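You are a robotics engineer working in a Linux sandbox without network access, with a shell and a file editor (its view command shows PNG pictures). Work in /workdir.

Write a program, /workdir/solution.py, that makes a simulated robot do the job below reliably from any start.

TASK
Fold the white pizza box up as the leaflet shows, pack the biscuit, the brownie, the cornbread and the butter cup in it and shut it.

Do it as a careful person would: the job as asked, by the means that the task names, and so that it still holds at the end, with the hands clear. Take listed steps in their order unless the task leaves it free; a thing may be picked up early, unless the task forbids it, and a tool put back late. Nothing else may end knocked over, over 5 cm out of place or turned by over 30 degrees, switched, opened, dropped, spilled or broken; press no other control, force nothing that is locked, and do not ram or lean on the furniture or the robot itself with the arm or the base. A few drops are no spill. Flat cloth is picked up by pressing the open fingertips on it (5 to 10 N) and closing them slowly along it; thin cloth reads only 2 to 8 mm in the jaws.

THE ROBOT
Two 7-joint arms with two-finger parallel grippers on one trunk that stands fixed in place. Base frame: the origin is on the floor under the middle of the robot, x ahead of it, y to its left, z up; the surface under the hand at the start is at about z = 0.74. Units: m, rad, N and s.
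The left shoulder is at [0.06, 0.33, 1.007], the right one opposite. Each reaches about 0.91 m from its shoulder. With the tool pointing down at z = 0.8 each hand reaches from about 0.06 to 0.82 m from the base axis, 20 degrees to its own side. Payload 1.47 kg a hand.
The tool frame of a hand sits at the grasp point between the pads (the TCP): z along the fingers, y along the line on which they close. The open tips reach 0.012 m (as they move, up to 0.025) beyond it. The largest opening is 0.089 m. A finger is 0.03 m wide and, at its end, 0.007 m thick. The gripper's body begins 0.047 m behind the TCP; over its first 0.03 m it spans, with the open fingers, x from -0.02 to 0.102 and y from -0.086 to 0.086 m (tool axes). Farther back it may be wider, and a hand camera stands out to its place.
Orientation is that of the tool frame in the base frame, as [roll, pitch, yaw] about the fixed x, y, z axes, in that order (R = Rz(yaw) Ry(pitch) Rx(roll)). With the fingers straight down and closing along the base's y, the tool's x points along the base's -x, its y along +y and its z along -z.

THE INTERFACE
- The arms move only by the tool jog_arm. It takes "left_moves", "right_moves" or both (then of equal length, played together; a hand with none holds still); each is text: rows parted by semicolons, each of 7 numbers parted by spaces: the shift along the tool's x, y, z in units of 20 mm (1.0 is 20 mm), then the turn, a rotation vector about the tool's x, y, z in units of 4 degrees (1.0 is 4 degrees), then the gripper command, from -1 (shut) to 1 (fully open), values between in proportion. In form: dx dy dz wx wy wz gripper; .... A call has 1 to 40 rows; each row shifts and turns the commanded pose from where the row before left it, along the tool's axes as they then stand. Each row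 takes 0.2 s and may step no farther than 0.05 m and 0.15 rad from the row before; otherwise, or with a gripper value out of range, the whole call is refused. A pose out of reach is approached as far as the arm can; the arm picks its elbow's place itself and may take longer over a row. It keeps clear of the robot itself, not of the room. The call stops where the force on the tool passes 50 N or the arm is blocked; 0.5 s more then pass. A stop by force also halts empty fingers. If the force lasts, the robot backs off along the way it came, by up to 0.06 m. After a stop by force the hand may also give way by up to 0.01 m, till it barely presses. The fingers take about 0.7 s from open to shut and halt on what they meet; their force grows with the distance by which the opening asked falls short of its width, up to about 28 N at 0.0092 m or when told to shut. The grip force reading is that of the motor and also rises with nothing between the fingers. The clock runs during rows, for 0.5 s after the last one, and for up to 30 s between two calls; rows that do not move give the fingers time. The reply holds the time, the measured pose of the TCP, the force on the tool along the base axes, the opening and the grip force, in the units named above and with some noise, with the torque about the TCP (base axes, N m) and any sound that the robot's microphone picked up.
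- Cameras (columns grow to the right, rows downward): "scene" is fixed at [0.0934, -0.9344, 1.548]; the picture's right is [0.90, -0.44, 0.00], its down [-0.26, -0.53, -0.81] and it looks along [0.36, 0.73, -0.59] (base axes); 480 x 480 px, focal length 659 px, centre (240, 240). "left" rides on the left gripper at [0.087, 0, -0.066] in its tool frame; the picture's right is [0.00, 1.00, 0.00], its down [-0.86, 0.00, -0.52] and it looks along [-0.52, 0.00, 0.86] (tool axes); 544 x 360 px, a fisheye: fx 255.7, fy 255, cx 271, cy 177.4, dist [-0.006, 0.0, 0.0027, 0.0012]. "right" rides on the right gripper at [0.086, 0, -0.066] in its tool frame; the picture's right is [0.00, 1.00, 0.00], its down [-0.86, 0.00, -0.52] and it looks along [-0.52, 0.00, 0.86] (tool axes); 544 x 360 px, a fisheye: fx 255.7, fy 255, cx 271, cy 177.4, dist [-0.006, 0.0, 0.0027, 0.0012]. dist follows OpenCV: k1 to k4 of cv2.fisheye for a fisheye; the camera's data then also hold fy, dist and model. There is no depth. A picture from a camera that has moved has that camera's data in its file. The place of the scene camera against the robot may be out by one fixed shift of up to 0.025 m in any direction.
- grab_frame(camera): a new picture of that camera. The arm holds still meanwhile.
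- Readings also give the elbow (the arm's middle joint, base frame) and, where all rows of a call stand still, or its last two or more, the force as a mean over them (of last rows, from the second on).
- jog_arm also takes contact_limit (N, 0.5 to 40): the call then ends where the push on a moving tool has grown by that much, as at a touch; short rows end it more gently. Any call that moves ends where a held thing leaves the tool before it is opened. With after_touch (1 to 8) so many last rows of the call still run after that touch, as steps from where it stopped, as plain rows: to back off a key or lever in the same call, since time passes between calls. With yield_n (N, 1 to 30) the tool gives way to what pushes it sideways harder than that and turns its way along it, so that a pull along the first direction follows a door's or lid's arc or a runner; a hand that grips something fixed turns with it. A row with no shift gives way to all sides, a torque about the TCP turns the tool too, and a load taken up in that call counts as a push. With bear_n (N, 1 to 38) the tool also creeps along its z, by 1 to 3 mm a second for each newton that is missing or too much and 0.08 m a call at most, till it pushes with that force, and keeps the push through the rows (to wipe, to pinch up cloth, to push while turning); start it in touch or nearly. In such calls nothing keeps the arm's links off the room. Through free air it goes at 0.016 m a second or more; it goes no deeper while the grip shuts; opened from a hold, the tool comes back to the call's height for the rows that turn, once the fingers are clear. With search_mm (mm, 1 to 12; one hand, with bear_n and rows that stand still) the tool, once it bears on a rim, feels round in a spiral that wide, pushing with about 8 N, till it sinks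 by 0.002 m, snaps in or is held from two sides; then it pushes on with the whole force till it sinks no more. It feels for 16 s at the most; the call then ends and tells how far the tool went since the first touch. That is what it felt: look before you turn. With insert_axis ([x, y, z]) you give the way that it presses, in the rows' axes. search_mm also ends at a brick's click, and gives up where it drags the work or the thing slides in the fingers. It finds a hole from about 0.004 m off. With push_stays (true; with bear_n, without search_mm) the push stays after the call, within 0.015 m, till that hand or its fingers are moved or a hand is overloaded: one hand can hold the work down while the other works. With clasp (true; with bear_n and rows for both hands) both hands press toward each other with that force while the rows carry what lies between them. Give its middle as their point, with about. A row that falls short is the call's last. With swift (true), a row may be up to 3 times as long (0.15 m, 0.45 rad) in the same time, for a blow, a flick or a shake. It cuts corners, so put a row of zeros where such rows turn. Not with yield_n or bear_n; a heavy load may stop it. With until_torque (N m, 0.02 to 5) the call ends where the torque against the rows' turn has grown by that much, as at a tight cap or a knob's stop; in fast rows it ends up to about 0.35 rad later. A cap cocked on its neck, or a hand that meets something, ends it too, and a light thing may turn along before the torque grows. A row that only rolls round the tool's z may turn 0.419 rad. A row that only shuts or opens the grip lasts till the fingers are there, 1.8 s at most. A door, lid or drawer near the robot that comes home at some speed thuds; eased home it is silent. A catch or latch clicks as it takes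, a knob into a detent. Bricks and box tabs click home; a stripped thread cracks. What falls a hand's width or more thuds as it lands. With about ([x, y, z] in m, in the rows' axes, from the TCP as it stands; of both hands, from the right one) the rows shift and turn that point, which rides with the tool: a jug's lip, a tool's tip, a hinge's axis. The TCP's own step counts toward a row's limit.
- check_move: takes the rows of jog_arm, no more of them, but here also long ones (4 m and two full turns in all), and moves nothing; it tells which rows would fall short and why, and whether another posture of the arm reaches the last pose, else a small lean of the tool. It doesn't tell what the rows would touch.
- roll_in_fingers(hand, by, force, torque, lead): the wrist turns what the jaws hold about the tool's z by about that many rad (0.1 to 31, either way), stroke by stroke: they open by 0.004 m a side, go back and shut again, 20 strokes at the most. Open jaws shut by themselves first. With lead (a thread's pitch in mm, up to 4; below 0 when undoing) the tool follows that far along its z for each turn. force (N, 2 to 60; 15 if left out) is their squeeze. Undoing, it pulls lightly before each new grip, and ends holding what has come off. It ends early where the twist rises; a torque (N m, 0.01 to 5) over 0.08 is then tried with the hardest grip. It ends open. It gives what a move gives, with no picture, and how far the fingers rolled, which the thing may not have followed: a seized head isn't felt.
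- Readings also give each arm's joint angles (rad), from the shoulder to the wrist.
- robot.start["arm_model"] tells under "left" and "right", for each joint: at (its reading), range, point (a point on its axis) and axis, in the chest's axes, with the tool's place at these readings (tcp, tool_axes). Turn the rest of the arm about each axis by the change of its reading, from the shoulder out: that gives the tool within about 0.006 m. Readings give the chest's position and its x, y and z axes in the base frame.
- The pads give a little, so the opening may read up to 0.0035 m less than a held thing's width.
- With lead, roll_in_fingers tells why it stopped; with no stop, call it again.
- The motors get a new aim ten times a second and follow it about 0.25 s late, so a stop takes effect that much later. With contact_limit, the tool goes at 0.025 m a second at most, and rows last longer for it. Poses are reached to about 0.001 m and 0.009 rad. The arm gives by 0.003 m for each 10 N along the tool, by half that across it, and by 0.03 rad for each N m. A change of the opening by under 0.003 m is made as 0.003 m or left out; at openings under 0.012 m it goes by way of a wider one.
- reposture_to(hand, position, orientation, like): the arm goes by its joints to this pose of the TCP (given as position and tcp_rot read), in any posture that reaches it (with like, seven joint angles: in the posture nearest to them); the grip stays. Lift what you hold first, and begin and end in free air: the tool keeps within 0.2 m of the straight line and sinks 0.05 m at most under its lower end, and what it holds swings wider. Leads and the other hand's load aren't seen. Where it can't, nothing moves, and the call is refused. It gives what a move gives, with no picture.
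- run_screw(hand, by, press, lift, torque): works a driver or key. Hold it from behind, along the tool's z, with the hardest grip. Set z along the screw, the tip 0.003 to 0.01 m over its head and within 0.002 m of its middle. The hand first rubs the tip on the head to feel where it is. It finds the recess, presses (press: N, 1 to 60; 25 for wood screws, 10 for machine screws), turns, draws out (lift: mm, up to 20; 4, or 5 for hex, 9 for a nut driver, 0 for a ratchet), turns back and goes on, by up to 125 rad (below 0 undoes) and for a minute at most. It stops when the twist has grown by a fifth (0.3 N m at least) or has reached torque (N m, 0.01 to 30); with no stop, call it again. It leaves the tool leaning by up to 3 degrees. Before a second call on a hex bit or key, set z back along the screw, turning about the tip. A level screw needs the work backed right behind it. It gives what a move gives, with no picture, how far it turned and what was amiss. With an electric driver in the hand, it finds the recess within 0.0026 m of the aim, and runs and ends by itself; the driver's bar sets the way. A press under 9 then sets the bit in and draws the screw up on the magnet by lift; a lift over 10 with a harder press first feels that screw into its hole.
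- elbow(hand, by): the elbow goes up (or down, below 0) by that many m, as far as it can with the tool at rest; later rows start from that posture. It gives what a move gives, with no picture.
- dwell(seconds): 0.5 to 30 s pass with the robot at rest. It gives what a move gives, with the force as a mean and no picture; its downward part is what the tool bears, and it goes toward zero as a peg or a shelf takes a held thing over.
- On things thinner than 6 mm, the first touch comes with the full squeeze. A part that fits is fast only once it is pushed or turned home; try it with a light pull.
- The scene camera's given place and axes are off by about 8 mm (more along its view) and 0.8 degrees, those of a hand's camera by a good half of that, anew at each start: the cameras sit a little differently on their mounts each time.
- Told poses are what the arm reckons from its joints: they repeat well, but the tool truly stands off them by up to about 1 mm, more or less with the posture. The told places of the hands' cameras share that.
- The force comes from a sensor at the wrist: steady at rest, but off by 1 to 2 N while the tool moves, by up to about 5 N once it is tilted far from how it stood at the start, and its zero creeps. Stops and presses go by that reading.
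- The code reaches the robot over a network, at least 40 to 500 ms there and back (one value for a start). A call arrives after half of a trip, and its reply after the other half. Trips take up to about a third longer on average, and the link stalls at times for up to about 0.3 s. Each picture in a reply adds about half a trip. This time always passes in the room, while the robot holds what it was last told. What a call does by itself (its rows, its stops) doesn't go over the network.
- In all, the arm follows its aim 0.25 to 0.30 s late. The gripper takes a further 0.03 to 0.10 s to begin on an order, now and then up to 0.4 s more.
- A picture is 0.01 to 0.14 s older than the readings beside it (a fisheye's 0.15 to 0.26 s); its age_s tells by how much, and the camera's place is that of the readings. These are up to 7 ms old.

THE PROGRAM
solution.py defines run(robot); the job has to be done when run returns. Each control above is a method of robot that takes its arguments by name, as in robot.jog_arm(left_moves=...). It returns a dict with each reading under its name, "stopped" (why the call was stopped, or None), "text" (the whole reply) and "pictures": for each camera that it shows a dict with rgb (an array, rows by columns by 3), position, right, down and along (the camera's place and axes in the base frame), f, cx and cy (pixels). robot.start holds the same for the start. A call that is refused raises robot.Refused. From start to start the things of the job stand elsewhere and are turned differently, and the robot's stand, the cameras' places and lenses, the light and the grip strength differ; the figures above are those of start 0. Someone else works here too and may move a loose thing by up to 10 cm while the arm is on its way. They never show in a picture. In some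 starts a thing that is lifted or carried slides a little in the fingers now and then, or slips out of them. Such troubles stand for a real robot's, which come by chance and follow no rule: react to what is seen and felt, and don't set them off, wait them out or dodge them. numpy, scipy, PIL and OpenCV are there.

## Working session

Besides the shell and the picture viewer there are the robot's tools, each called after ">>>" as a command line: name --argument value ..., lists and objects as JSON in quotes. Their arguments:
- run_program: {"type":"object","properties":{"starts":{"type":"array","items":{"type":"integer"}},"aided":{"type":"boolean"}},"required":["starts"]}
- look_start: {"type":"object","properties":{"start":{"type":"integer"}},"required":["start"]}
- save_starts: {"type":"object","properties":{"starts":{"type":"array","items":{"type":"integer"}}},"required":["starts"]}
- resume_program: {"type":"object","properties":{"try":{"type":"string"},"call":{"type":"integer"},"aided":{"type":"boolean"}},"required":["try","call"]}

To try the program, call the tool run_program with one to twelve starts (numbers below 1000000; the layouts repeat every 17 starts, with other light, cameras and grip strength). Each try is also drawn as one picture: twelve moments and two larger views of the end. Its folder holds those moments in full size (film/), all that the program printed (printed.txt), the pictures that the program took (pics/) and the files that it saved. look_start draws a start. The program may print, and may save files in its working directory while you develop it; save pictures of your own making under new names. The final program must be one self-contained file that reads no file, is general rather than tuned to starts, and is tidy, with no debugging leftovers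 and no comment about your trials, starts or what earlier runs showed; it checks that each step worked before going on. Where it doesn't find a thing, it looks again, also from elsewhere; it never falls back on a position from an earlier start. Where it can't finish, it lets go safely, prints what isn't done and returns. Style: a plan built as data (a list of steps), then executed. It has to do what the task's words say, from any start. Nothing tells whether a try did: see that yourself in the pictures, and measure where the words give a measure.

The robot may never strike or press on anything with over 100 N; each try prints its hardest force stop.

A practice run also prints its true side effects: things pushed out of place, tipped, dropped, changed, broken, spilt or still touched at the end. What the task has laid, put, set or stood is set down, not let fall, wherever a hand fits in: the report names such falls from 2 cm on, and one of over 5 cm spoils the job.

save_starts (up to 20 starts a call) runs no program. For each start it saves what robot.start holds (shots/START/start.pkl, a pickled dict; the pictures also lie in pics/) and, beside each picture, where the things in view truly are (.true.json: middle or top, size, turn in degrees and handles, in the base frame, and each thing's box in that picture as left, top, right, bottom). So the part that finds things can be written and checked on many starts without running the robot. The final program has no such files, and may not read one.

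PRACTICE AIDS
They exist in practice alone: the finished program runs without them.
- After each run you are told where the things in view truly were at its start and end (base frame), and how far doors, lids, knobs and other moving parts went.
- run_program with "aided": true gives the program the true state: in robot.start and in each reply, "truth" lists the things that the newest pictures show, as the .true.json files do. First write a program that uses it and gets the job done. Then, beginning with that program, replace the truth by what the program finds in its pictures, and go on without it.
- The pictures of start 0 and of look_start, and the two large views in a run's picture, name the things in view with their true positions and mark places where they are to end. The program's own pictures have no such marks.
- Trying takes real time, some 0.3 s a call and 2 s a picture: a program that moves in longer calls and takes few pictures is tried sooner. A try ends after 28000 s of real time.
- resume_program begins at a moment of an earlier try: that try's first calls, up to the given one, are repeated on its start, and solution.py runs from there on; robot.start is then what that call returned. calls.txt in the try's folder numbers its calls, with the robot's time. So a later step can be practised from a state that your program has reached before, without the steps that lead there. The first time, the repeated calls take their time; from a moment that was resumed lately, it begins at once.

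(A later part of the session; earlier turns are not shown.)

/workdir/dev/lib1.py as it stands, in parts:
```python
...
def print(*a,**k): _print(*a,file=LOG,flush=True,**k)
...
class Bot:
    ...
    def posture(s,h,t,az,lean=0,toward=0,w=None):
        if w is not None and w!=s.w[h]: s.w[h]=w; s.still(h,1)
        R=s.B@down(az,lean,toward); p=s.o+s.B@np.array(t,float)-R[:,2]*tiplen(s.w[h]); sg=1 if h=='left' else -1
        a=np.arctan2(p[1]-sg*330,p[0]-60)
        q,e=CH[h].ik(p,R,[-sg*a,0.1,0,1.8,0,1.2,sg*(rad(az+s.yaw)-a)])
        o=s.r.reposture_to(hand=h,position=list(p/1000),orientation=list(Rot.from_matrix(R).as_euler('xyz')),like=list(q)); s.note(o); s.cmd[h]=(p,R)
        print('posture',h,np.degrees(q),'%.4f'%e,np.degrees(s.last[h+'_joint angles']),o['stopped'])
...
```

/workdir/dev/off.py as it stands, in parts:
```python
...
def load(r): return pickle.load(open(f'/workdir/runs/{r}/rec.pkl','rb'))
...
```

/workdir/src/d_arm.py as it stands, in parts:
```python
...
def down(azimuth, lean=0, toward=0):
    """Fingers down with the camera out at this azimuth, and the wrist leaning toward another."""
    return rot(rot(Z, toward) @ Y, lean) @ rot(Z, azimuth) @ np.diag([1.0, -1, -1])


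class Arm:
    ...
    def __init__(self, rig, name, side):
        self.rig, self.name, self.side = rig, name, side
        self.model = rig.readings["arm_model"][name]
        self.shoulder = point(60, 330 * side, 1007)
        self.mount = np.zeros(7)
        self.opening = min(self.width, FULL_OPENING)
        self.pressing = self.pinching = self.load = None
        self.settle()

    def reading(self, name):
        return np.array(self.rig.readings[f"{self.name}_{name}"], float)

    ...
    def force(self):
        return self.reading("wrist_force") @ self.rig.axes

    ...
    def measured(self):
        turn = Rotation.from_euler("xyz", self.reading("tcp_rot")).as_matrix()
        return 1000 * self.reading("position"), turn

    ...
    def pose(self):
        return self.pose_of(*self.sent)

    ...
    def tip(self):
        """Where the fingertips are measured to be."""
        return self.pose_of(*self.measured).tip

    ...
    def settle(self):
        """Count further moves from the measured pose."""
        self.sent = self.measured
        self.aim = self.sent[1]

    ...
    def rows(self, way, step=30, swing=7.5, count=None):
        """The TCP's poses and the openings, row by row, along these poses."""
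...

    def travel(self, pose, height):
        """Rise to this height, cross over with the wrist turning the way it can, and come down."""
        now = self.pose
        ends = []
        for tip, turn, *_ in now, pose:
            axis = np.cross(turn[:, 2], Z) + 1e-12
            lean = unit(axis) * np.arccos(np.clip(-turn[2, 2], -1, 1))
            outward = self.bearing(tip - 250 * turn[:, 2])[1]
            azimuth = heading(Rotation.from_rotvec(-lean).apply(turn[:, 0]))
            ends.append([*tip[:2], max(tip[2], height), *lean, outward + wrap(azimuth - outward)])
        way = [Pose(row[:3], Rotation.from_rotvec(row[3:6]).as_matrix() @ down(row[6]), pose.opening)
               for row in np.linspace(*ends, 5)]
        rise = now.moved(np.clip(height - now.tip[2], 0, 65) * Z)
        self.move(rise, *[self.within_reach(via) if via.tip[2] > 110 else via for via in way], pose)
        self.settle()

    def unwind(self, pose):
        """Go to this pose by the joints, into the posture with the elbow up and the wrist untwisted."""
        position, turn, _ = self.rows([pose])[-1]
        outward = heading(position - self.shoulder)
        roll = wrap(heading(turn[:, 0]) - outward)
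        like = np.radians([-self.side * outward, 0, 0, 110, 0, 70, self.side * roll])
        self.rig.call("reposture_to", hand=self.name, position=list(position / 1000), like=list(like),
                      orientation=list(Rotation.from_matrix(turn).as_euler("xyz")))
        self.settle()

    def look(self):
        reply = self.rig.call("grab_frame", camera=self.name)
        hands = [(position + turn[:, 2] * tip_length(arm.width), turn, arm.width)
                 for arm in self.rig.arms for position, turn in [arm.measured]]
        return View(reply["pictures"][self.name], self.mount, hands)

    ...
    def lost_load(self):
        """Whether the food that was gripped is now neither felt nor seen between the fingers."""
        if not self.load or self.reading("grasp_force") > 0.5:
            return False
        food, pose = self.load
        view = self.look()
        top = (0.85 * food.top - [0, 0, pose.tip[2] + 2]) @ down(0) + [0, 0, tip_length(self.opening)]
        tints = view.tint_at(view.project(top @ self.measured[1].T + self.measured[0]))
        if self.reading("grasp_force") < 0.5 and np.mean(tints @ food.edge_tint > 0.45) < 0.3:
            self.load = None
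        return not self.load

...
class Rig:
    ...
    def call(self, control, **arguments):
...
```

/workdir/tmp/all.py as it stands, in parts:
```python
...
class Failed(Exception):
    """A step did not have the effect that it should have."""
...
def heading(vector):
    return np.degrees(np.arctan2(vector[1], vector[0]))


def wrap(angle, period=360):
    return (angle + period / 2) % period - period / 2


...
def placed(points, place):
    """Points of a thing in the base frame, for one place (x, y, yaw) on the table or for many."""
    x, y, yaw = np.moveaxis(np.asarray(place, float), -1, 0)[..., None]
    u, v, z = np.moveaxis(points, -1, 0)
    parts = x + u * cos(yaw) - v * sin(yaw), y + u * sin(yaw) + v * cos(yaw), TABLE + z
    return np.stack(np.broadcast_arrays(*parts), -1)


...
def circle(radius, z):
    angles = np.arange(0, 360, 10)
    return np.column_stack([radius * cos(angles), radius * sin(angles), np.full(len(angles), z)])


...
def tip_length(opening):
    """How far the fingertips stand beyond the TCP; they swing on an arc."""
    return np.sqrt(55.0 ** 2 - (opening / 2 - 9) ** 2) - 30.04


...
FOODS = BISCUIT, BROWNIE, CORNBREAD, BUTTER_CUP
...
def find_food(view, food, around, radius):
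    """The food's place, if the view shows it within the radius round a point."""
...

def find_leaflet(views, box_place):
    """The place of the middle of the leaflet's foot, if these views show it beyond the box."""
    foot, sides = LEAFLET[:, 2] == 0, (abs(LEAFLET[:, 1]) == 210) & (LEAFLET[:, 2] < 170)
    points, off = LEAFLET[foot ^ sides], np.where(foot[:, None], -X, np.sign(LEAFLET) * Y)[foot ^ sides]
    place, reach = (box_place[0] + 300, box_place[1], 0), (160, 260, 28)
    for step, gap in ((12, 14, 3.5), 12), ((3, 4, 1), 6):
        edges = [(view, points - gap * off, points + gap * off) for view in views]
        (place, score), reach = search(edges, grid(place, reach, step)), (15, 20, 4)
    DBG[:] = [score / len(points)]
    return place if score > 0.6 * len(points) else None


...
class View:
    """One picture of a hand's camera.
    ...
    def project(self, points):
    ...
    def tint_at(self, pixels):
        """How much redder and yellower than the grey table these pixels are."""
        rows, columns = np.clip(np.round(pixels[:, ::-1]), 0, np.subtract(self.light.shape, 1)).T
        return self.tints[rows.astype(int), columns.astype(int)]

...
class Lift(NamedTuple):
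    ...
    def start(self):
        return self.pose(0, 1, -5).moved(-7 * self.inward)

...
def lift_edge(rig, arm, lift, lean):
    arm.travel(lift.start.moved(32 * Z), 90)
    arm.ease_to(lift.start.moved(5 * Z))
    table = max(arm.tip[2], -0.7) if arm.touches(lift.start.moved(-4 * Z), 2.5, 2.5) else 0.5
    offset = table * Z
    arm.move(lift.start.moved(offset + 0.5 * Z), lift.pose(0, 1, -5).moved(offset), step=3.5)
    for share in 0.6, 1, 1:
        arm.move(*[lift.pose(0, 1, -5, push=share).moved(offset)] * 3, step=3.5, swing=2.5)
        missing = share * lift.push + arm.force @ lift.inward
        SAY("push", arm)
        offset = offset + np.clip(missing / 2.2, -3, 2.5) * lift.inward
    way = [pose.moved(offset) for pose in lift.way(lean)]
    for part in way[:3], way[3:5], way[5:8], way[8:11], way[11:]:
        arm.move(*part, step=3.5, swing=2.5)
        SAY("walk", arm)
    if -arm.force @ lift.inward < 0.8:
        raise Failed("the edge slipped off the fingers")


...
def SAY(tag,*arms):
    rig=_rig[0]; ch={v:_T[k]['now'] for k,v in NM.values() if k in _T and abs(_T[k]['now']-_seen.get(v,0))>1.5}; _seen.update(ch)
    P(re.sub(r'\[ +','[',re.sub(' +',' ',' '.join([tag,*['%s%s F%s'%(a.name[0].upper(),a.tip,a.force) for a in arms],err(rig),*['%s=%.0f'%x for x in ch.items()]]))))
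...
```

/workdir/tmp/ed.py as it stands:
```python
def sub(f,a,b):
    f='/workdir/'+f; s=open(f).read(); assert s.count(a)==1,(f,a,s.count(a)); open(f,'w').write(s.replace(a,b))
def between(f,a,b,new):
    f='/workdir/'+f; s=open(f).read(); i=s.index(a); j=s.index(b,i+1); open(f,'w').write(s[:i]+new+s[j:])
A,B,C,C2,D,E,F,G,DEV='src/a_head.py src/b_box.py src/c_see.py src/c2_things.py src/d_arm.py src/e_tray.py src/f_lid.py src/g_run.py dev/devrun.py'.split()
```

```bash
cd /workdir && for d in runs/055*; do echo == $d; grep -A2 -E "^FAIL" $d/log.txt | cut -c1-250; done; for d in runs/055* runs/054*; do echo == $d;  sed -n '/^#4 /,/^#5 /p' $d/log.txt | grep -E "^push|^walk" | sed -E 's/ e\[[^]]*\]//' | tr '\n' '|' | cut -c1-700; echo; done
```

```text
== runs/055_start19
FAIL the crease is still flat [('fold_side', 1062), ('check_fold', 879)]
at L[-30.3 21.2 3.5] F[-2.5 1.5 31. ] R[6.2 -200. 174.1] F[0.4 0.1 -0.3] e[0.1 -0.3 -0. ]
[array([ 16.,  56.,  36.,  91., -16.,  18.,  58.]), array([ -6.,  22., -17.,  95.,  24.,  79.,  37.])]
== runs/055_start21
FAIL a move fell short: out of reach [('fold_wing', 1313), ('travel', 660), ('move', 634), ('play', 804)]
at L[0.7 92.1 18.5] F[-0.5 -0.6 1.4] R[86.6 -267.4 289.5] F[0.1 -0.1 -0.6] e[0. -0.9 0.4]
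[array([ 25.,  56.,  26.,  68., -25.,  61.,  46.]), array([-175.,  -59.,   92.,   61.,   94.,  132.,  -32.])]
--
FAIL the biscuit does not stay where it is seen [('pack', 1467), ('carry', 1443)]
at L[-10.1 268.3 190.5] F[0. -0.1 0.7] R[-106.6 -216.1 270. ] F[0. -0.4 -0.3] e[1.5 -1. 0.5]
[array([ -3.,  26.,  37.,  89., -17.,  70., 112.]), array([-13., -20.,   2., 126.,   1.,  74., -11.])]
== runs/055_start22
FAIL a move fell short: out of reach [('fold_wing', 1313), ('travel', 660), ('move', 634), ('play', 804)]
at L[0.5 93.2 18. ] F[-0.1 -0.4 0.4] R[91.4 -270.8 290.5] F[0.2 -0.4 0.4] e[0.4 -0.1 0.1]
[array([ 19.,  53.,  33.,  76., -31.,  59.,  51.]), array([-175.,  -56.,   98.,   63.,   89.,  130.,  -34.])]
== runs/055_start25
FAIL a move fell short: out of reach [('lower_lid', 1513), ('travel', 660), ('move', 634), ('play', 804)]
at L[-54.9 94.1 37. ] F[-1.9 0.6 4.3] R[71.5 -338.7 289.2] F[0.5 -0.1 -0.5] e[-0.5 0.2 -0.4]
[array([  3.,  31.,  44., 118., -62.,  38.,  89.]), array([-175.,  -62.,   89.,   62.,   97.,  138., -129.])]
== runs/055_start37
== runs/055_start19
push R[155.9 -21.5 0.1] F[6.4 -0.3 3.8]|push R[155.9 -21.5 0.1] F[6.6 -0.6 5.8]|push R[155.7 -21.5 -0. ] F[9.9 -0.2 4.3]|walk R[155.3 -21.3 2.8] F[5. -0.2 3. ] fs=5|walk R[155.8 -18.8 2.9] F[8.3 -0.1 1.3] fs=1|walk R[153. -19.7 4.2] F[11. 0.4 -1.3] fs=7|walk R[149.5 -21.3 11.2] F[13.6 -0.6 -2.8] fs=15|walk R[142.3 -21.4 27.3] F[11.5 -1.2 0.7] fs=34|push R[155.3 -21.7 0.2] F[5.3 -0.5 2.6]|push R[155.2 -21.7 0.2] F[5.7 -0.6 4.4]|push R[154.9 -21.8 0.2] F[9.7 -0.2 2.6]|walk R[153.5 -22.5 3.1] F[5.6 -1.5 2.5] fs=19|walk R[153.4 -19.4 3.1] F[5.7 -1.4 1.4]|walk R[148.8 -18.9 3.9] F[6.2 0.4 -0.9] fs=26|walk R[144.4 -19.8 10.4] F[6. 0. -2.3] fs=34|walk R[136.1 -19.9 23.3] F[4.6 -0.2 -3. ] fs=50|

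== runs/055_start21
push R[156.3 -21.6 0.5] F[3.7 -0.5 3.1]|push R[156.1 -21.5 0.4] F[6.7 0.1 3.9]|push R[155.9 -21.5 0.5] F[9.5 -0.4 3.1]|walk R[155.1 -22.4 3. ] F[7.2 -0.9 0.6] fs=6|walk R[155. -19.4 3.2] F[9.3 0.2 -1.3]|walk R[152.5 -20. 5.5] F[11.6 -0.1 -2.9] fs=14|walk R[148.5 -21. 13.7] F[10.9 -0.1 -1.9] fs=24|walk R[139.8 -20.9 27.7] F[7.2 -0.7 -0.2] fs=44|

== runs/055_start22
push R[155.7 -20.6 0.4] F[2.1 -0.4 4.7]|push R[155.3 -21. 0.4] F[8.1 0. 4.6]|push R[155.3 -20.9 0.4] F[8. -0.8 5. ]|walk R[155. -21. 2.8] F[7.4 -1.8 2.2] fs=6|walk R[154.9 -18.1 3.3] F[9.7 1.1 0.2]|walk R[150.8 -19. 3.3] F[10.4 0.8 -1.1] fs=13|walk R[146.7 -20.8 9.4] F[11.4 -0.3 -2.4] fs=21|walk R[138.3 -20.5 23.7] F[8.3 -0.7 0.3] fs=42|

== runs/055_start25
push R[156. -20.7 -0. ] F[2.5 -0.9 4.7]|push R[155.7 -20.8 -0. ] F[6.9 -0.8 4.6]|push R[155.7 -20.8 0.1] F[9. -0.5 3.8]|walk R[155.2 -21.1 2.9] F[8.1 -1.3 1.1] fs=6|walk R[154.7 -18.2 2.9] F[7.9 0.6 0.9]|walk R[151.8 -18.3 3.6] F[9.6 -0.1 -0.7] fs=14|walk R[147.1 -19.8 10.3] F[12.1 -0.5 -1.4] fs=23|walk R[138. -19.6 24.9] F[8.4 -0.6 0.4] fs=44|

== runs/055_start37
push R[156.2 -21.8 0.5] F[3.8 -0.8 3.6]|push R[155.9 -21.6 0.5] F[8.7 -1. 2.9]|push R[155.8 -21.6 0.5] F[8.5 -0.9 3. ]|walk R[154.9 -21.9 3.2] F[7.3 -0.8 0.5] fs=7|walk R[154.8 -18.9 3.4] F[6. -1.3 0. ]|walk R[151.6 -19.2 4.5] F[9.3 -0.1 -3.3] fs=13|walk R[147.4 -20.3 12.9] F[8.5 -0.8 -2.5] fs=23|walk R[139.2 -20.3 26.6] F[6.9 -0.9 -0.9] fs=42|

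== runs/054_start0

== runs/054_start11

== runs/054_start2

== runs/054_start7
```

```bash
cd /workdir && python3 - <<'P'
import pickle,numpy as np
s=pickle.load(open('shots/0/start.pkl','rb')) if __import__('os').path.exists('shots/0/start.pkl') else None
print(np.degrees(s['arm_model']['right']['range']).round(), np.degrees(s['arm_model']['left']['range']).round())
P
head -c 1500 runs/055_start21/calls.txt; cat dev/fake.py
```

```text
[[-175.  175.]
 [-116.  118.]
 [-175.  175.]
 [  -3.  181.]
 [-175.  175.]
 [ -95.  178.]
 [-175.  175.]] [[-175.  175.]
 [-116.  118.]
 [-175.  175.]
 [  -3.  181.]
 [-175.  175.]
 [ -95.  178.]
 [-175.  175.]]
1 0.1 s grab_frame
2 0.3 s grab_frame
3 4.6 s jog_arm
4 8.1 s reposture_to
5 9.5 s jog_arm
6 12.8 s reposture_to
7 15.6 s jog_arm
8 15.7 s grab_frame
9 19.4 s jog_arm
10 19.5 s grab_frame
11 22.4 s jog_arm
12 22.6 s grab_frame
13 27.1 s jog_arm
14 27.2 s grab_frame
15 30.9 s jog_arm
16 31.0 s grab_frame
17 36.1 s jog_arm
18 40.5 s jog_arm
19 40.6 s grab_frame
20 43.5 s jog_arm
21 43.6 s grab_frame
22 47.3 s jog_arm
23 47.4 s grab_frame
24 51.1 s jog_arm
25 51.2 s grab_frame
26 60.6 s jog_arm
27 60.7 s grab_frame
28 63.2 s jog_arm
29 63.3 s grab_frame
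30 67.6 s jog_arm
31 70.4 s jog_arm
32 73.0 s jog_arm
33 73.1 s grab_frame
34 73.4 s grab_frame
35 78.5 s jog_arm
36 80.3 s jog_arm
37 81.8 s jog_arm
38 83.2 s jog_arm
39 84.6 s jog_arm
40 86.1 s jog_arm
41 87.3 s jog_arm
42 88.5 s jog_arm
43 90.2 s jog_arm
44 92.4 s jog_arm
45 93.8 s jog_arm
46 95.6 s jog_arm
47 98.3 s jog_arm
48 104.9 s dwell
49 105.8 s jog_arm
50 107.0 s jog_arm
51 111.0 s jog_arm
52 111.2 s grab_frame
53 111.5 s grab_frame
54 127.4 s jog_arm
55 130.2 s jog_arm
56 130.3 s grab_frame
57 135.4 s jog_arm
58 138.0 s jog_arm
59 139.0 s jog_arm
60 140.0 s jog_arm
61 141.7 s jog_arm
62 142.9 s jog_arm
63 147.1 s jog_arm
64 148.3 s jog_arm
65 149.6 s jog_arm
66 149.7 s grab_frame
67 156.9 s jog_arm
68 157.0 s grab_frame
69 161.2 s jog_arm
70 164.0 s jog_arm
71 166.6 s jog_arm
72 166.7 s grab_frame
73 167.1 s grab_frame
74 172.2 s jog_arm
75 174.0 s jog_arm
76 175.5 s jog_arm
77 176.9 s jog_arm
78 178.3 s jog_arm
79 17"""kinematic stand-in: reports reach problems and arm-arm clearance"""
import sys,os,pickle,numpy as np,traceback
from scipy.spatial.transform import Rotation as Rot
os.chdir('/workdir/tmp')
G={}; exec(open('../dev/lib1.py').read(),G); CH=G['CH']; tiplen=G['tiplen']
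LAY=pickle.load(open('../dev/layouts.pkl','rb'))
def boxes(w):
    t=tiplen(w); z=lambda h:24.5-h
    return np.array([[-15,15,-12-w/2,12+w/2,t-45,t],[-15,15,-49-.42*w,49+.42*w,t-80,t-52],[-33,33,-52,52,z(175),z(71)],[70,102,-20,20,z(110),z(73)],[33,85,-8,8,z(150),z(110)],[-62,-30,-20,20,z(150),z(105)]])
def pts(B):
    g=np.array([[i,j,k] for i in (0,.25,.5,.75,1) for j in (0,.25,.5,.75,1) for k in (0,.33,.66,1)])
    return np.vstack([b[::2]+g*(b[1::2]-b[::2]) for b in B])
def shape(h,q,w):
    p,R,P,A=CH[h].fk(q); f=p-R[:,2]*175; k=p-R[:,2]*247
    seg=lambda a,b,n:a+np.linspace(0,1,n)[:,None]*(b-a)
    return p,R,boxes(w),np.vstack([seg(f,k,4),seg(k,P[5],4),seg(P[5],P[3],14),seg(P[3],P[1],8)])
def sdf(s,X):
    p,R,B,C=s; x=(X-p)@R
    d=np.linalg.norm(np.maximum(np.maximum(B[:,None,::2]-x,x-B[:,None,1::2]),0),axis=2).min(0)
    return np.minimum(d,np.linalg.norm(X[:,None]-C,axis=2).min(1)-48)
NM=['fing','link','body','cam','mount','bbox']
def part(s,x):
    p,R,B,C=s; y=(x-p)@R; d=np.r_[np.linalg.norm(np.maximum(np.maximum(B[:,::2]-y,y-B[:,1::2]),0),axis=1),np.linalg.norm(x-C,axis=1)-48]; i=d.argmin()
    return NM[i] if i<6 else 'arm%d'%(i-6)
def clear(a,b):
    best=(999,None)
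    for x,y in((a,b),(b,a)):
        X=np.vstack([x[0]+pts(x[2])@x[1].T,x[3]]); d=sdf(y,X); d[-len(x[3]):]-=48; i=d.argmin()
        if d[i]<best[0]: best=(d[i],X[i])
    return best[0],'L.%s/R.%s'%(part(a,best[1]),part(b,best[1]))
WHO={}
class Fake:
    class Refused(Exception): pass
    def __init__(s,n):
        s.start=pickle.load(open(f'../shots/{n}/start.pkl','rb')); T=dict(LAY[n])
        for k in G['SH']: T['white pizza box '+k]={'name':'white pizza box '+k,'now':0,'centre':None}
        del T['white pizza box lid']; s.n=n; s.truth=list(T.values()); s.start['truth']=s.truth; s.t=0
        s.q={h:np.array(s.start[h+'_joint angles']) for h in CH}; s.w={h:88.8 for h in CH}; s.rep={}
        s.pose={h:(np.array(s.start[h+'_position'])*1000,Rot.from_euler('xyz',s.start[h+'_tcp_rot']).as_matrix()) for h in CH}
    def out(s,stop=None):
        o={'time':s.t,'stopped':stop,'text':'','truth':s.truth,'pictures':s.start['pictures']}
        for h,(p,R) in s.pose.items(): o.update({h+'_position':p/1000,h+'_tcp_rot':Rot.from_matrix(R).as_euler('xyz'),h+'_joint angles':s.q[h],h+'_gripper_width':s.w[h]/1000,h+'_wrist_force':[5,5,0],h+'_moment':[0,0,0],h+'_grasp_force':0})
        return o
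    def put(s,h,p,R,like=None):
        q=np.array(s.q[h] if like is None else like); q[2]=0; s.pose[h]=(p,R); q2,e=CH[h].ik(p,R,q); s.q[h]=q2 if e*300<1 else q; return e
    def look(s,hs,e):
        tag='>'.join('%s:%d'%(f.name,f.lineno) for f in traceback.extract_stack() if f.filename=='sol' and f.name not in('send','go','fly','still'))
        r=s.rep.setdefault(tag,[999,0,0,0]); c=clear(*[shape(h,s.q[h],s.w[h]) for h in CH])
        if c[0]<r[0]: r[0]=c[0]; WHO[tag,s.n]=c[1]
        r[1]=max(r[1],e*300)
        for h in hs*int("posture" not in tag):
            P=CH[h].fk(s.q[h])[2]; r[2]=max(r[2],np.linalg.norm(P[5]-P[1])); r[3]=max(r[3],abs(np.degrees(s.q[h][6])))
            bad=(s.q[h]<CH[h].rng[:,0])|(s.q[h]>CH[h].rng[:,1])
            if bad.any(): r[1]=901+bad.argmax()
    def jog_arm(s,left_moves=None,right_moves=None,contact_limit=None,**kw):
        M={h:[np.array(r.split(),float) for r in m.split(';')] for h,m in(('left',left_moves),('right',right_moves)) if m}; s.t+=1
        for i in range(len(list(M.values())[0])):
            e=0; s.t+=.2
            for h in M:
                r=M[h][i]; p,R=s.pose[h]; s.w[h]=(r[6]+1)*44.4; p=p+R@r[:3]*20; R=R@Rot.from_rotvec(np.radians(r[3:6]*4)).as_matrix(); e=max(e,s.put(h,p,R))
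                if contact_limit:
                    s.t+=max(0,np.linalg.norm(r[:3])*20/25-.2)
                    if p[2]+R[2,2]*tiplen(s.w[h])-15*abs(R[2,0])-(6.3+s.w[h]/2)*abs(R[2,1])<740: return s.out('touch')
            s.look(list(M),e)
        return s.out()
    def reposture_to(s,hand,position,orientation,like=None):
        s.t+=5; s.look([hand],s.put(hand,np.array(position)*1000,Rot.from_euler('xyz',orientation).as_matrix(),like)); return s.out()
    def dwell(s,seconds): s.t+=seconds; return s.out()
    def grab_frame(s,camera): return s.out()
if __name__=='__main__':
    src=open('../solution.py').read().replace("raise RuntimeError('slipped')",'pass'); tot={}
    for n in eval(sys.argv[1]):
        S={}; exec(compile(src,'sol','exec'),S); f=Fake(n)
        try: S['run'](f)
        except Exception: print(n,traceback.format_exc()[-400:])
        for k,r in f.rep.items(): tot.setdefault(k,[]).append((n,*r))
    print('time %.0f'%f.t)
    for k,v in tot.items():
        v=np.array(v); i=[v[:,1].argmin(),v[:,2].argmax(),v[:,3].argmax(),v[:,4].argmax()]; bad=[v[i[0],1]<15,v[i[1],2]>1,v[i[2],3]>632,v[i[3],4]>130]
        if any(bad): print(k,WHO[k,int(v[i[0],0])] if bad[0] else '',*['%s %.0f(#%d)'%(t,v[j,c+1],v[j,0]) for c,(t,j,x) in enumerate(zip(('clear','ikerr','wrist','q7'),i,bad)) if x])
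```

```bash
cd /workdir && cp -r src tmp/src_055 && python3 - <<'P'
exec(open('tmp/ed.py').read())
between(D,'    def travel(self, pose, height):','        now = self.pose\n','''    def easy_posture(self, position, turn):
        """Roughly the joint angles that give this pose with the elbow up and the wrist untwisted."""
        outward = heading(position - 250 * turn[:, 2] - self.shoulder)
        roll = wrap(heading(turn[:, 0]) - outward)
        return np.radians([-self.side * outward, 0, 0, 110, 0, 70, self.side * roll])

    def unwind(self, pose):
        """Go to this pose by the joints, into the easy posture."""
        position, turn, _ = self.rows([pose])[-1]
        self.rig.call("reposture_to", hand=self.name, position=list(position / 1000),
                      orientation=list(Rotation.from_matrix(turn).as_euler("xyz")),
                      like=list(self.easy_posture(position, turn)))
        self.settle()

    def travel(self, pose, height):
        """Cross over to this pose; an arm that has wound itself up first goes aside to unwind."""
        twist = np.degrees(self.reading("joint angles") - self.easy_posture(*self.measured))
        if (abs(twist[0]) > 75 or abs(twist[4]) > 120) and not self.load:
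            self.cross(self.parked, max(height, 200))
            self.unwind(self.parked)
            SAY(f"unwound {twist}", self)
        self.cross(pose, height)

    def cross(self, pose, height):
        """Rise to this height, cross over with the wrist turning the way it can, and come down."""
''')
s=open(D).read()
i=s.index('    def unwind(self, pose):\n        """Go to this pose by the joints, into the posture with'); j=s.index('    def look(self):')
open(D,'w').write(s[:i]+s[j:])
between(D,'        view = self.look()\n        top = (0.85','            self.load = None\n        return not','''        top = (0.85 * food.top - [0, 0, pose.tip[2] + 2]) @ down(0) + [0, 0, tip_length(self.opening)]
        seen = tinted_share(self.look(), food, top @ self.measured[1].T + self.measured[0])
        if self.reading("grasp_force") < 0.5 and seen < 0.3:
''')
sub(C2,'def find_leaflet(','''def tinted_share(view, food, points):
    """The share of these points at which the view shows the food's colour."""
    return np.mean(view.tint_at(view.project(points)) @ food.edge_tint > 0.35)


def find_leaflet(''')
sub(E,'''        offset = offset + np.clip(missing / 2.2, -3, 2.5) * lift.inward
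''','''        relief = np.clip((arm.force[2] - 1.5) / 4, 0, 0.5)
        offset = offset + np.clip(missing / 2.2, -3, 2.5) * lift.inward + relief * Z
''')
sub(E,'''    if -arm.force @ lift.inward < 0.8:
        raise Failed("the edge slipped off the fingers")
''','')
P
ls runs/055_start21/pics | wc -l; ls runs/055_start21/pics | tail -60 | tr '\n' ' '; sed -n '/^#17 /,/^#21 /p' runs/055_start21/log.txt | cut -c1-150 | head -70
```

```text
218
362_left.json 362_left.png 364_left.json 364_left.png 368_left.json 368_left.png 375_left.json 375_left.png 378_right.json 378_right.png 380_right.json 380_right.png 382_right.json 382_right.png 388_right.json 388_right.png 394_right.json 394_right.png 398_left.json 398_left.png 400_left.json 400_left.png 402_left.json 402_left.png 404_left.json 404_left.png 412_left.json 412_left.png 418_left.json 418_left.png 421_left.json 421_left.png 423_left.json 423_left.png 425_left.json 425_left.png 429_left.json 429_left.png 435_left.json 435_left.png 438_right.json 438_right.png 440_left.json 440_left.png 448_right.json 448_right.png 468_left.json 468_left.png 469_right.json 469_right.png 482_left.json 482_left.png 483_right.json 483_right.png 486_scene.json 486_scene.png 487_left.json 487_left.png 488_right.json 488_right.png #17 pack the biscuit call 252 t=567
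carry left cost 0 [-100. 267.3 4. ] [-39. 36. 6.8] lean 0 e[1.5 -1. 0.5]
  food [-0.2 -0.8  0.4] 0.4 (array([-100.4,  266.2,   12. ]), 0)
  food [-0.2 -0.3 -1.1] 0.4 (array([-100.4,  266.2,   12. ]), 0)
  food None 14.0 (array([-100.4,  266.2,   12. ]), 0)
carry left cost 0 [-100.1 266.7 4. ] [-39. 36. 6.8] lean 0 e[1.5 -1. 0.5] lid=-1
  food [-0.2 -0.7 -0.8] 0.4 (array([-100.4,  266.2,   12. ]), 0)
  food [-0.4 -0.2 -2.2] 0.4 (array([-100.4,  266.2,   12. ]), 0)
  food None 15.2 (array([-100.4,  266.2,   12. ]), 0)
carry left cost 0 [-100. 266.8 4. ] [-39. 36. 6.8] lean 0 e[1.5 -1. 0.5]
  food [-0.1 -0.4  5.4] 0.4 (array([-100.4,  266.2,   12. ]), 0)
  food [-0.3 -0.2  4. ] 0.4 (array([-100.4,  266.2,   12. ]), 0)
  food None 13.5 (array([-100.4,  266.2,   12. ]), 0)
carry left cost 0 [-100.1 266.9 4. ] [-39. 36. 6.8] lean 0 e[1.5 -1. 0.5]
  food [-0.7 -1.2 -0.4] 0.4 (array([-100.4,  266.2,   12. ]), 0)
  food [-0.7 -0.6  3.3] 0.4 (array([-100.4,  266.2,   12. ]), 0)
  food None 13.6 (array([-100.4,  266.2,   12. ]), 0)
carry left cost 0 [-100.2 267.2 4. ] [-39. 36. 6.8] lean 0 e[1.5 -1. 0.5]
  food [-0.4 -0.2  4.8] 0.4 (array([-100.4,  266.2,   12. ]), 0)
  food [-0.5 -0.2 -1.6] 0.4 (array([-100.4,  266.2,   12. ]), 0)
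  food None 14.2 (array([-100.4,  266.2,   12. ]), 0)
carry left cost 0 [-100.1 267. 4. ] [-39. 36. 6.8] lean 0 e[1.5 -1. 0.5]
  food [-0.8 -0.4  1.2] 0.4 (array([-100.4,  266.2,   12. ]), 0)
  food [-0.2 -0.2 -0.6] 0.4 (array([-100.4,  266.2,   12. ]), 0)
  food None 13.9 (array([-100.4,  266.2,   12. ]), 0)
FAIL the biscuit does not stay where it is seen [('pack', 1467), ('carry', 1443)]
at L[-10.1 268.3 190.5] F[0. -0.1 0.7] R[-106.6 -216.1 270. ] F[0. -0.4 -0.3] e[1.5 -1. 0.5]
[array([ -3.,  26.,  37.,  89., -17.,  70., 112.]), array([-13., -20.,   2., 126.,   1.,  74., -11.])]
#17 pack the biscuit call 312 t=691
carry left cost 0 [-100.3 266.5 4. ] [-39. 36. 6.8] lean 0 e[1.5 -1. 0.5]
  food [-0.2 -0.4  6.7] 0.4 (array([-100.4,  266.2,   12. ]), 0)
  food [-0.3 -0.4 -5.2] 0.4 (array([-100.4,  266.2,   12. ]), 0)
  food [-1.3  0.1 -6.5] 0.5 (array([-100.4,  266.2,   12. ]), 0)
grip 53.2 54.0 1.9 L[-100.2 266.7 3.7] F[-0.2 0.2 0.1] e[1.5 -1. 0.5]
 loc 0.72 1 bw~29 e[1.5 -1. 0.5]
  food [-2.   2.8  4.8] 0.3 (array([-38.9,  35.6,  15. ]), 0)
#18 pack the brownie call 328 t=716
carry right cost 9 [1.1 313.6 6.6] [-35.7 -41. 9.4] lean 10 e[1.5 -1. 0.5]
  food [ 0.8 -0.2 -0.4] 0.5 (array([  2.3, 310.1,  11. ]), 0)
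  food [ 0.7 -0.1  0. ] 0.5 (array([  2.3, 310.1,  11. ]), 0)
  food [-0.6  0.8  0. ] 0.7 (array([  2.3, 310.1,  11. ]), 0)
grip 38.5 39.2 1.6 R[0.3 314.2 7.5] F[0.6 -0.2 0.1] e[1.5 -1. 0.5]
 loc 0.69 1 bw~29 lid~2 e[1.5 -1. 0.5]
  food [-1.  -0.1 -1.1] 0.5 (array([-40.4, -40. ,  14. ]), 0)
#19 pack the cornbread call 347 t=753
carry left cost 27 [174.3 274.1 9.1] [45.3 36. 11.9] lean 20 e[1.5 -1. 0.5]
  food [ 1.6 -0.4  0.6] 1.2 (array([170.6, 272.9,  12. ]), 0)
carry left cost 27 [178.6 272.5 9.1] [45.3 36. 11.9] lean 20 e[1.5 -1. 0.5]
  food [ 1.6 -0.6  1.3] 1.1 (array([170.6, 272.9,  12. ]), 0)
  food [ 2.1 -0.5  0.1] 0.9 (array([170.6, 272.9,  12. ]), 0)
  food [ 2.3 -0.6 -0.2] 1.2 (array([170.6, 272.9,  12. ]), 0)
   !! LT4
   !! LT4
grip 49.9 51.2 3.0 L[178.8 272.3 9.2] F[0.3 0. 1.1] e[1.5 -1. 0.5]
 loc 0.70 1 bw~29 e[1.5 -1. 0.5]
  food [ 0.7  0.7 -0.1] 0.8 (array([36.5, 36.2, 15. ]), 0)
#20 pack the butter cup call 370 t=793
carry left cost 187 [295.3 319. 14.6] [49.6 -41. 17.4] lean 45 e[1.5 -1. 0.5]
  food [-0.3 -0.7 -1.1] 0.2 (array([286.9, 321.3,  10. ]), 0)
  food [ 0.1 -0.4 -1.3] 0.1 (array([286.9, 321.3,  10. ]), 0)
  food [ 0.  -0.4  4.4] 0.2 (array([286.9, 321.3,  10. ]), 0)
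grip 47.0 47.6 1.8 L[295.9 319. 14.4] F[-0.2 0.3 0.9] e[1.5 -1. 0.5]
 loc 0.84 1 bw~29 lid~2 e[1.5 -1. 0.5]
  food [ 0.7 -1.3  0.8] 0.2 (array([ 40.2, -39.9,  13. ]), 0)
#21 lower the lid with its wings inside call 386 t=821
```

```bash
cd /workdir && ls runs/055_start21/pics/2[5-7]*png | xargs -n1 basename | tr '\n' ' '; sed -n '252,266p' runs/055_start21/calls.txt | tr '\n' ' '; cat runs/055_start21/pics/425_left.json | tr -d ' \n'; cat tmp/v1.py
```

```text
250_right.png 260_left.png 268_right.png 252 567.5 s grab_frame 253 574.9 s jog_arm 254 576.2 s jog_arm 255 577.4 s jog_arm 256 580.4 s jog_arm 257 580.5 s grab_frame 258 582.5 s jog_arm 259 582.6 s grab_frame 260 586.3 s jog_arm 261 586.4 s grab_frame 262 592.1 s jog_arm 263 592.2 s grab_frame 264 597.9 s jog_arm 265 598.0 s grab_frame 266 599.9 s jog_arm {"position":[0.8918,0.0856,0.8765],"right":[-0.3333,-0.9428,0.0026],"down":[-0.9158,0.323,-0.2388],"along":[0.2243,-0.082,-0.9711],"f":255.7,"cx":271.0,"cy":177.4,"fy":255.0,"dist":[-0.006,0.0,0.0027,0.0012],"model":"fisheye","age_s":0.163}exec(open('/workdir/dev/off.py').read())
ims=[]
for a in sys.argv[3:]:
    run,i,k=a.split(':'); r=load(run)[int(i)]; k=int(k); v=views_of(r)[k]; tp=tplace(r['truth'])
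    ims.append(draw(v,r['got'] if tp is None else tp,tfolds(r['truth'],r['folds']),float(sys.argv[2])))
sheet(ims,int(sys.argv[1]))
```

```bash
cd /workdir && cat > tmp/tint.py <<'P'
import glob,json,sys
from PIL import Image
exec(''.join(open(f'/workdir/src/{n}.py').read() for n in('a_head','b_box','c_see','c2_things')))
DBG=[]
np.set_printoptions(precision=2,suppress=True)
for d in sorted(glob.glob('runs/'+sys.argv[1])):
    fs=sorted(glob.glob(d+'/pics/*t.png'))[-26:-6]; out=[]
    for f in fs:
        p=json.load(open(f[:-3]+'json')); p['rgb']=np.array(Image.open(f).convert('RGB')); v=View(p,np.zeros(7),[])
        for food in FOODS:
            pl=find_food(v,food,v.eye,130)
            if pl is not None:
                a=v.tint_at(v.project(placed(food.top*[.85,.85,1],pl)))@food.edge_tint; b=v.tint_at(v.project(placed(circle(45,10),pl)))@food.edge_tint
                out.append((food.name,*np.percentile(a,[10,50]),*np.percentile(b,[50,75])))
    print(d)
    for food in FOODS:
        o=np.array([x[1:] for x in out if x[0]==food.name])
        if len(o): print('  ',food.name,len(o),o.min(0),np.median(o,0),o.max(0))
P
python3 tmp/tint.py "055*"; python3 - <<'P'
from PIL import Image
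ims=[Image.open(f'/workdir/runs/055_start21/pics/{n}.png') for n in('425_left','429_left','435_left','412_left')]
W=Image.new('RGB',(1088,720))
for i,m in enumerate(ims): W.paste(m,(544*(i%2),360*(i//2)))
W.save('/workdir/tmp/a.png')
P
```

```text
runs/055_start19
   biscuit 3 [0.73 0.78 0.02 0.09] [0.74 0.79 0.05 0.1 ] [0.75 0.8  0.06 0.11]
   brownie 4 [0.44 0.62 0.   0.02] [0.53 0.7  0.01 0.04] [0.64 0.71 0.02 0.07]
   cornbread 4 [0.64 0.71 0.03 0.05] [0.66 0.73 0.04 0.08] [0.68 0.81 0.1  0.26]
   butter cup 7 [0.24 0.4  0.02 0.03] [0.43 0.54 0.03 0.05] [0.81 1.08 0.04 0.1 ]
runs/055_start21
   biscuit 3 [0.75 0.82 0.02 0.14] [0.76 0.82 0.09 0.15] [0.79 0.83 0.1  0.17]
   brownie 4 [ 0.55  0.71 -0.03 -0.01] [ 0.65  0.75 -0.02  0.01] [0.68 0.76 0.01 0.03]
   cornbread 5 [0.7  0.77 0.01 0.04] [0.7  0.88 0.02 0.05] [0.74 0.93 0.04 0.12]
   butter cup 7 [0.39 0.64 0.02 0.03] [0.65 0.88 0.04 0.07] [0.92 1.08 0.08 0.13]
runs/055_start22
   biscuit 3 [0.76 0.83 0.01 0.1 ] [0.76 0.83 0.11 0.18] [0.78 0.85 0.12 0.19]
   brownie 6 [ 0.51  0.62 -0.01  0.01] [0.58 0.69 0.   0.02] [0.71 0.76 0.02 0.04]
   cornbread 6 [0.57 0.61 0.   0.01] [0.63 0.72 0.02 0.07] [0.74 0.81 0.07 0.14]
   butter cup 5 [0.11 0.57 0.03 0.04] [0.35 0.78 0.03 0.07] [0.89 1.09 0.07 0.1 ]
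runs/055_start25
   biscuit 2 [0.71 0.74 0.01 0.01] [0.73 0.79 0.08 0.11] [0.75 0.83 0.16 0.2 ]
   brownie 1 [ 0.61  0.73 -0.01  0.02] [ 0.61  0.73 -0.01  0.02] [ 0.61  0.73 -0.01  0.02]
   cornbread 8 [0.57 0.64 0.01 0.03] [0.68 0.8  0.03 0.11] [0.79 0.98 0.19 0.32]
   butter cup 4 [0.39 0.53 0.01 0.08] [0.47 0.7  0.04 0.09] [0.56 0.77 0.09 0.15]
runs/055_start37
   biscuit 1 [0.74 0.81 0.11 0.18] [0.74 0.81 0.11 0.18] [0.74 0.81 0.11 0.18]
   brownie 4 [ 0.58  0.68 -0.    0.05] [0.62 0.7  0.02 0.05] [0.65 0.7  0.03 0.12]
   cornbread 5 [0.54 0.61 0.05 0.1 ] [0.6  0.65 0.06 0.12] [0.65 0.71 0.14 0.31]
   butter cup 4 [0.23 0.43 0.02 0.03] [0.41 0.49 0.04 0.11] [0.52 0.64 0.11 0.17]
```

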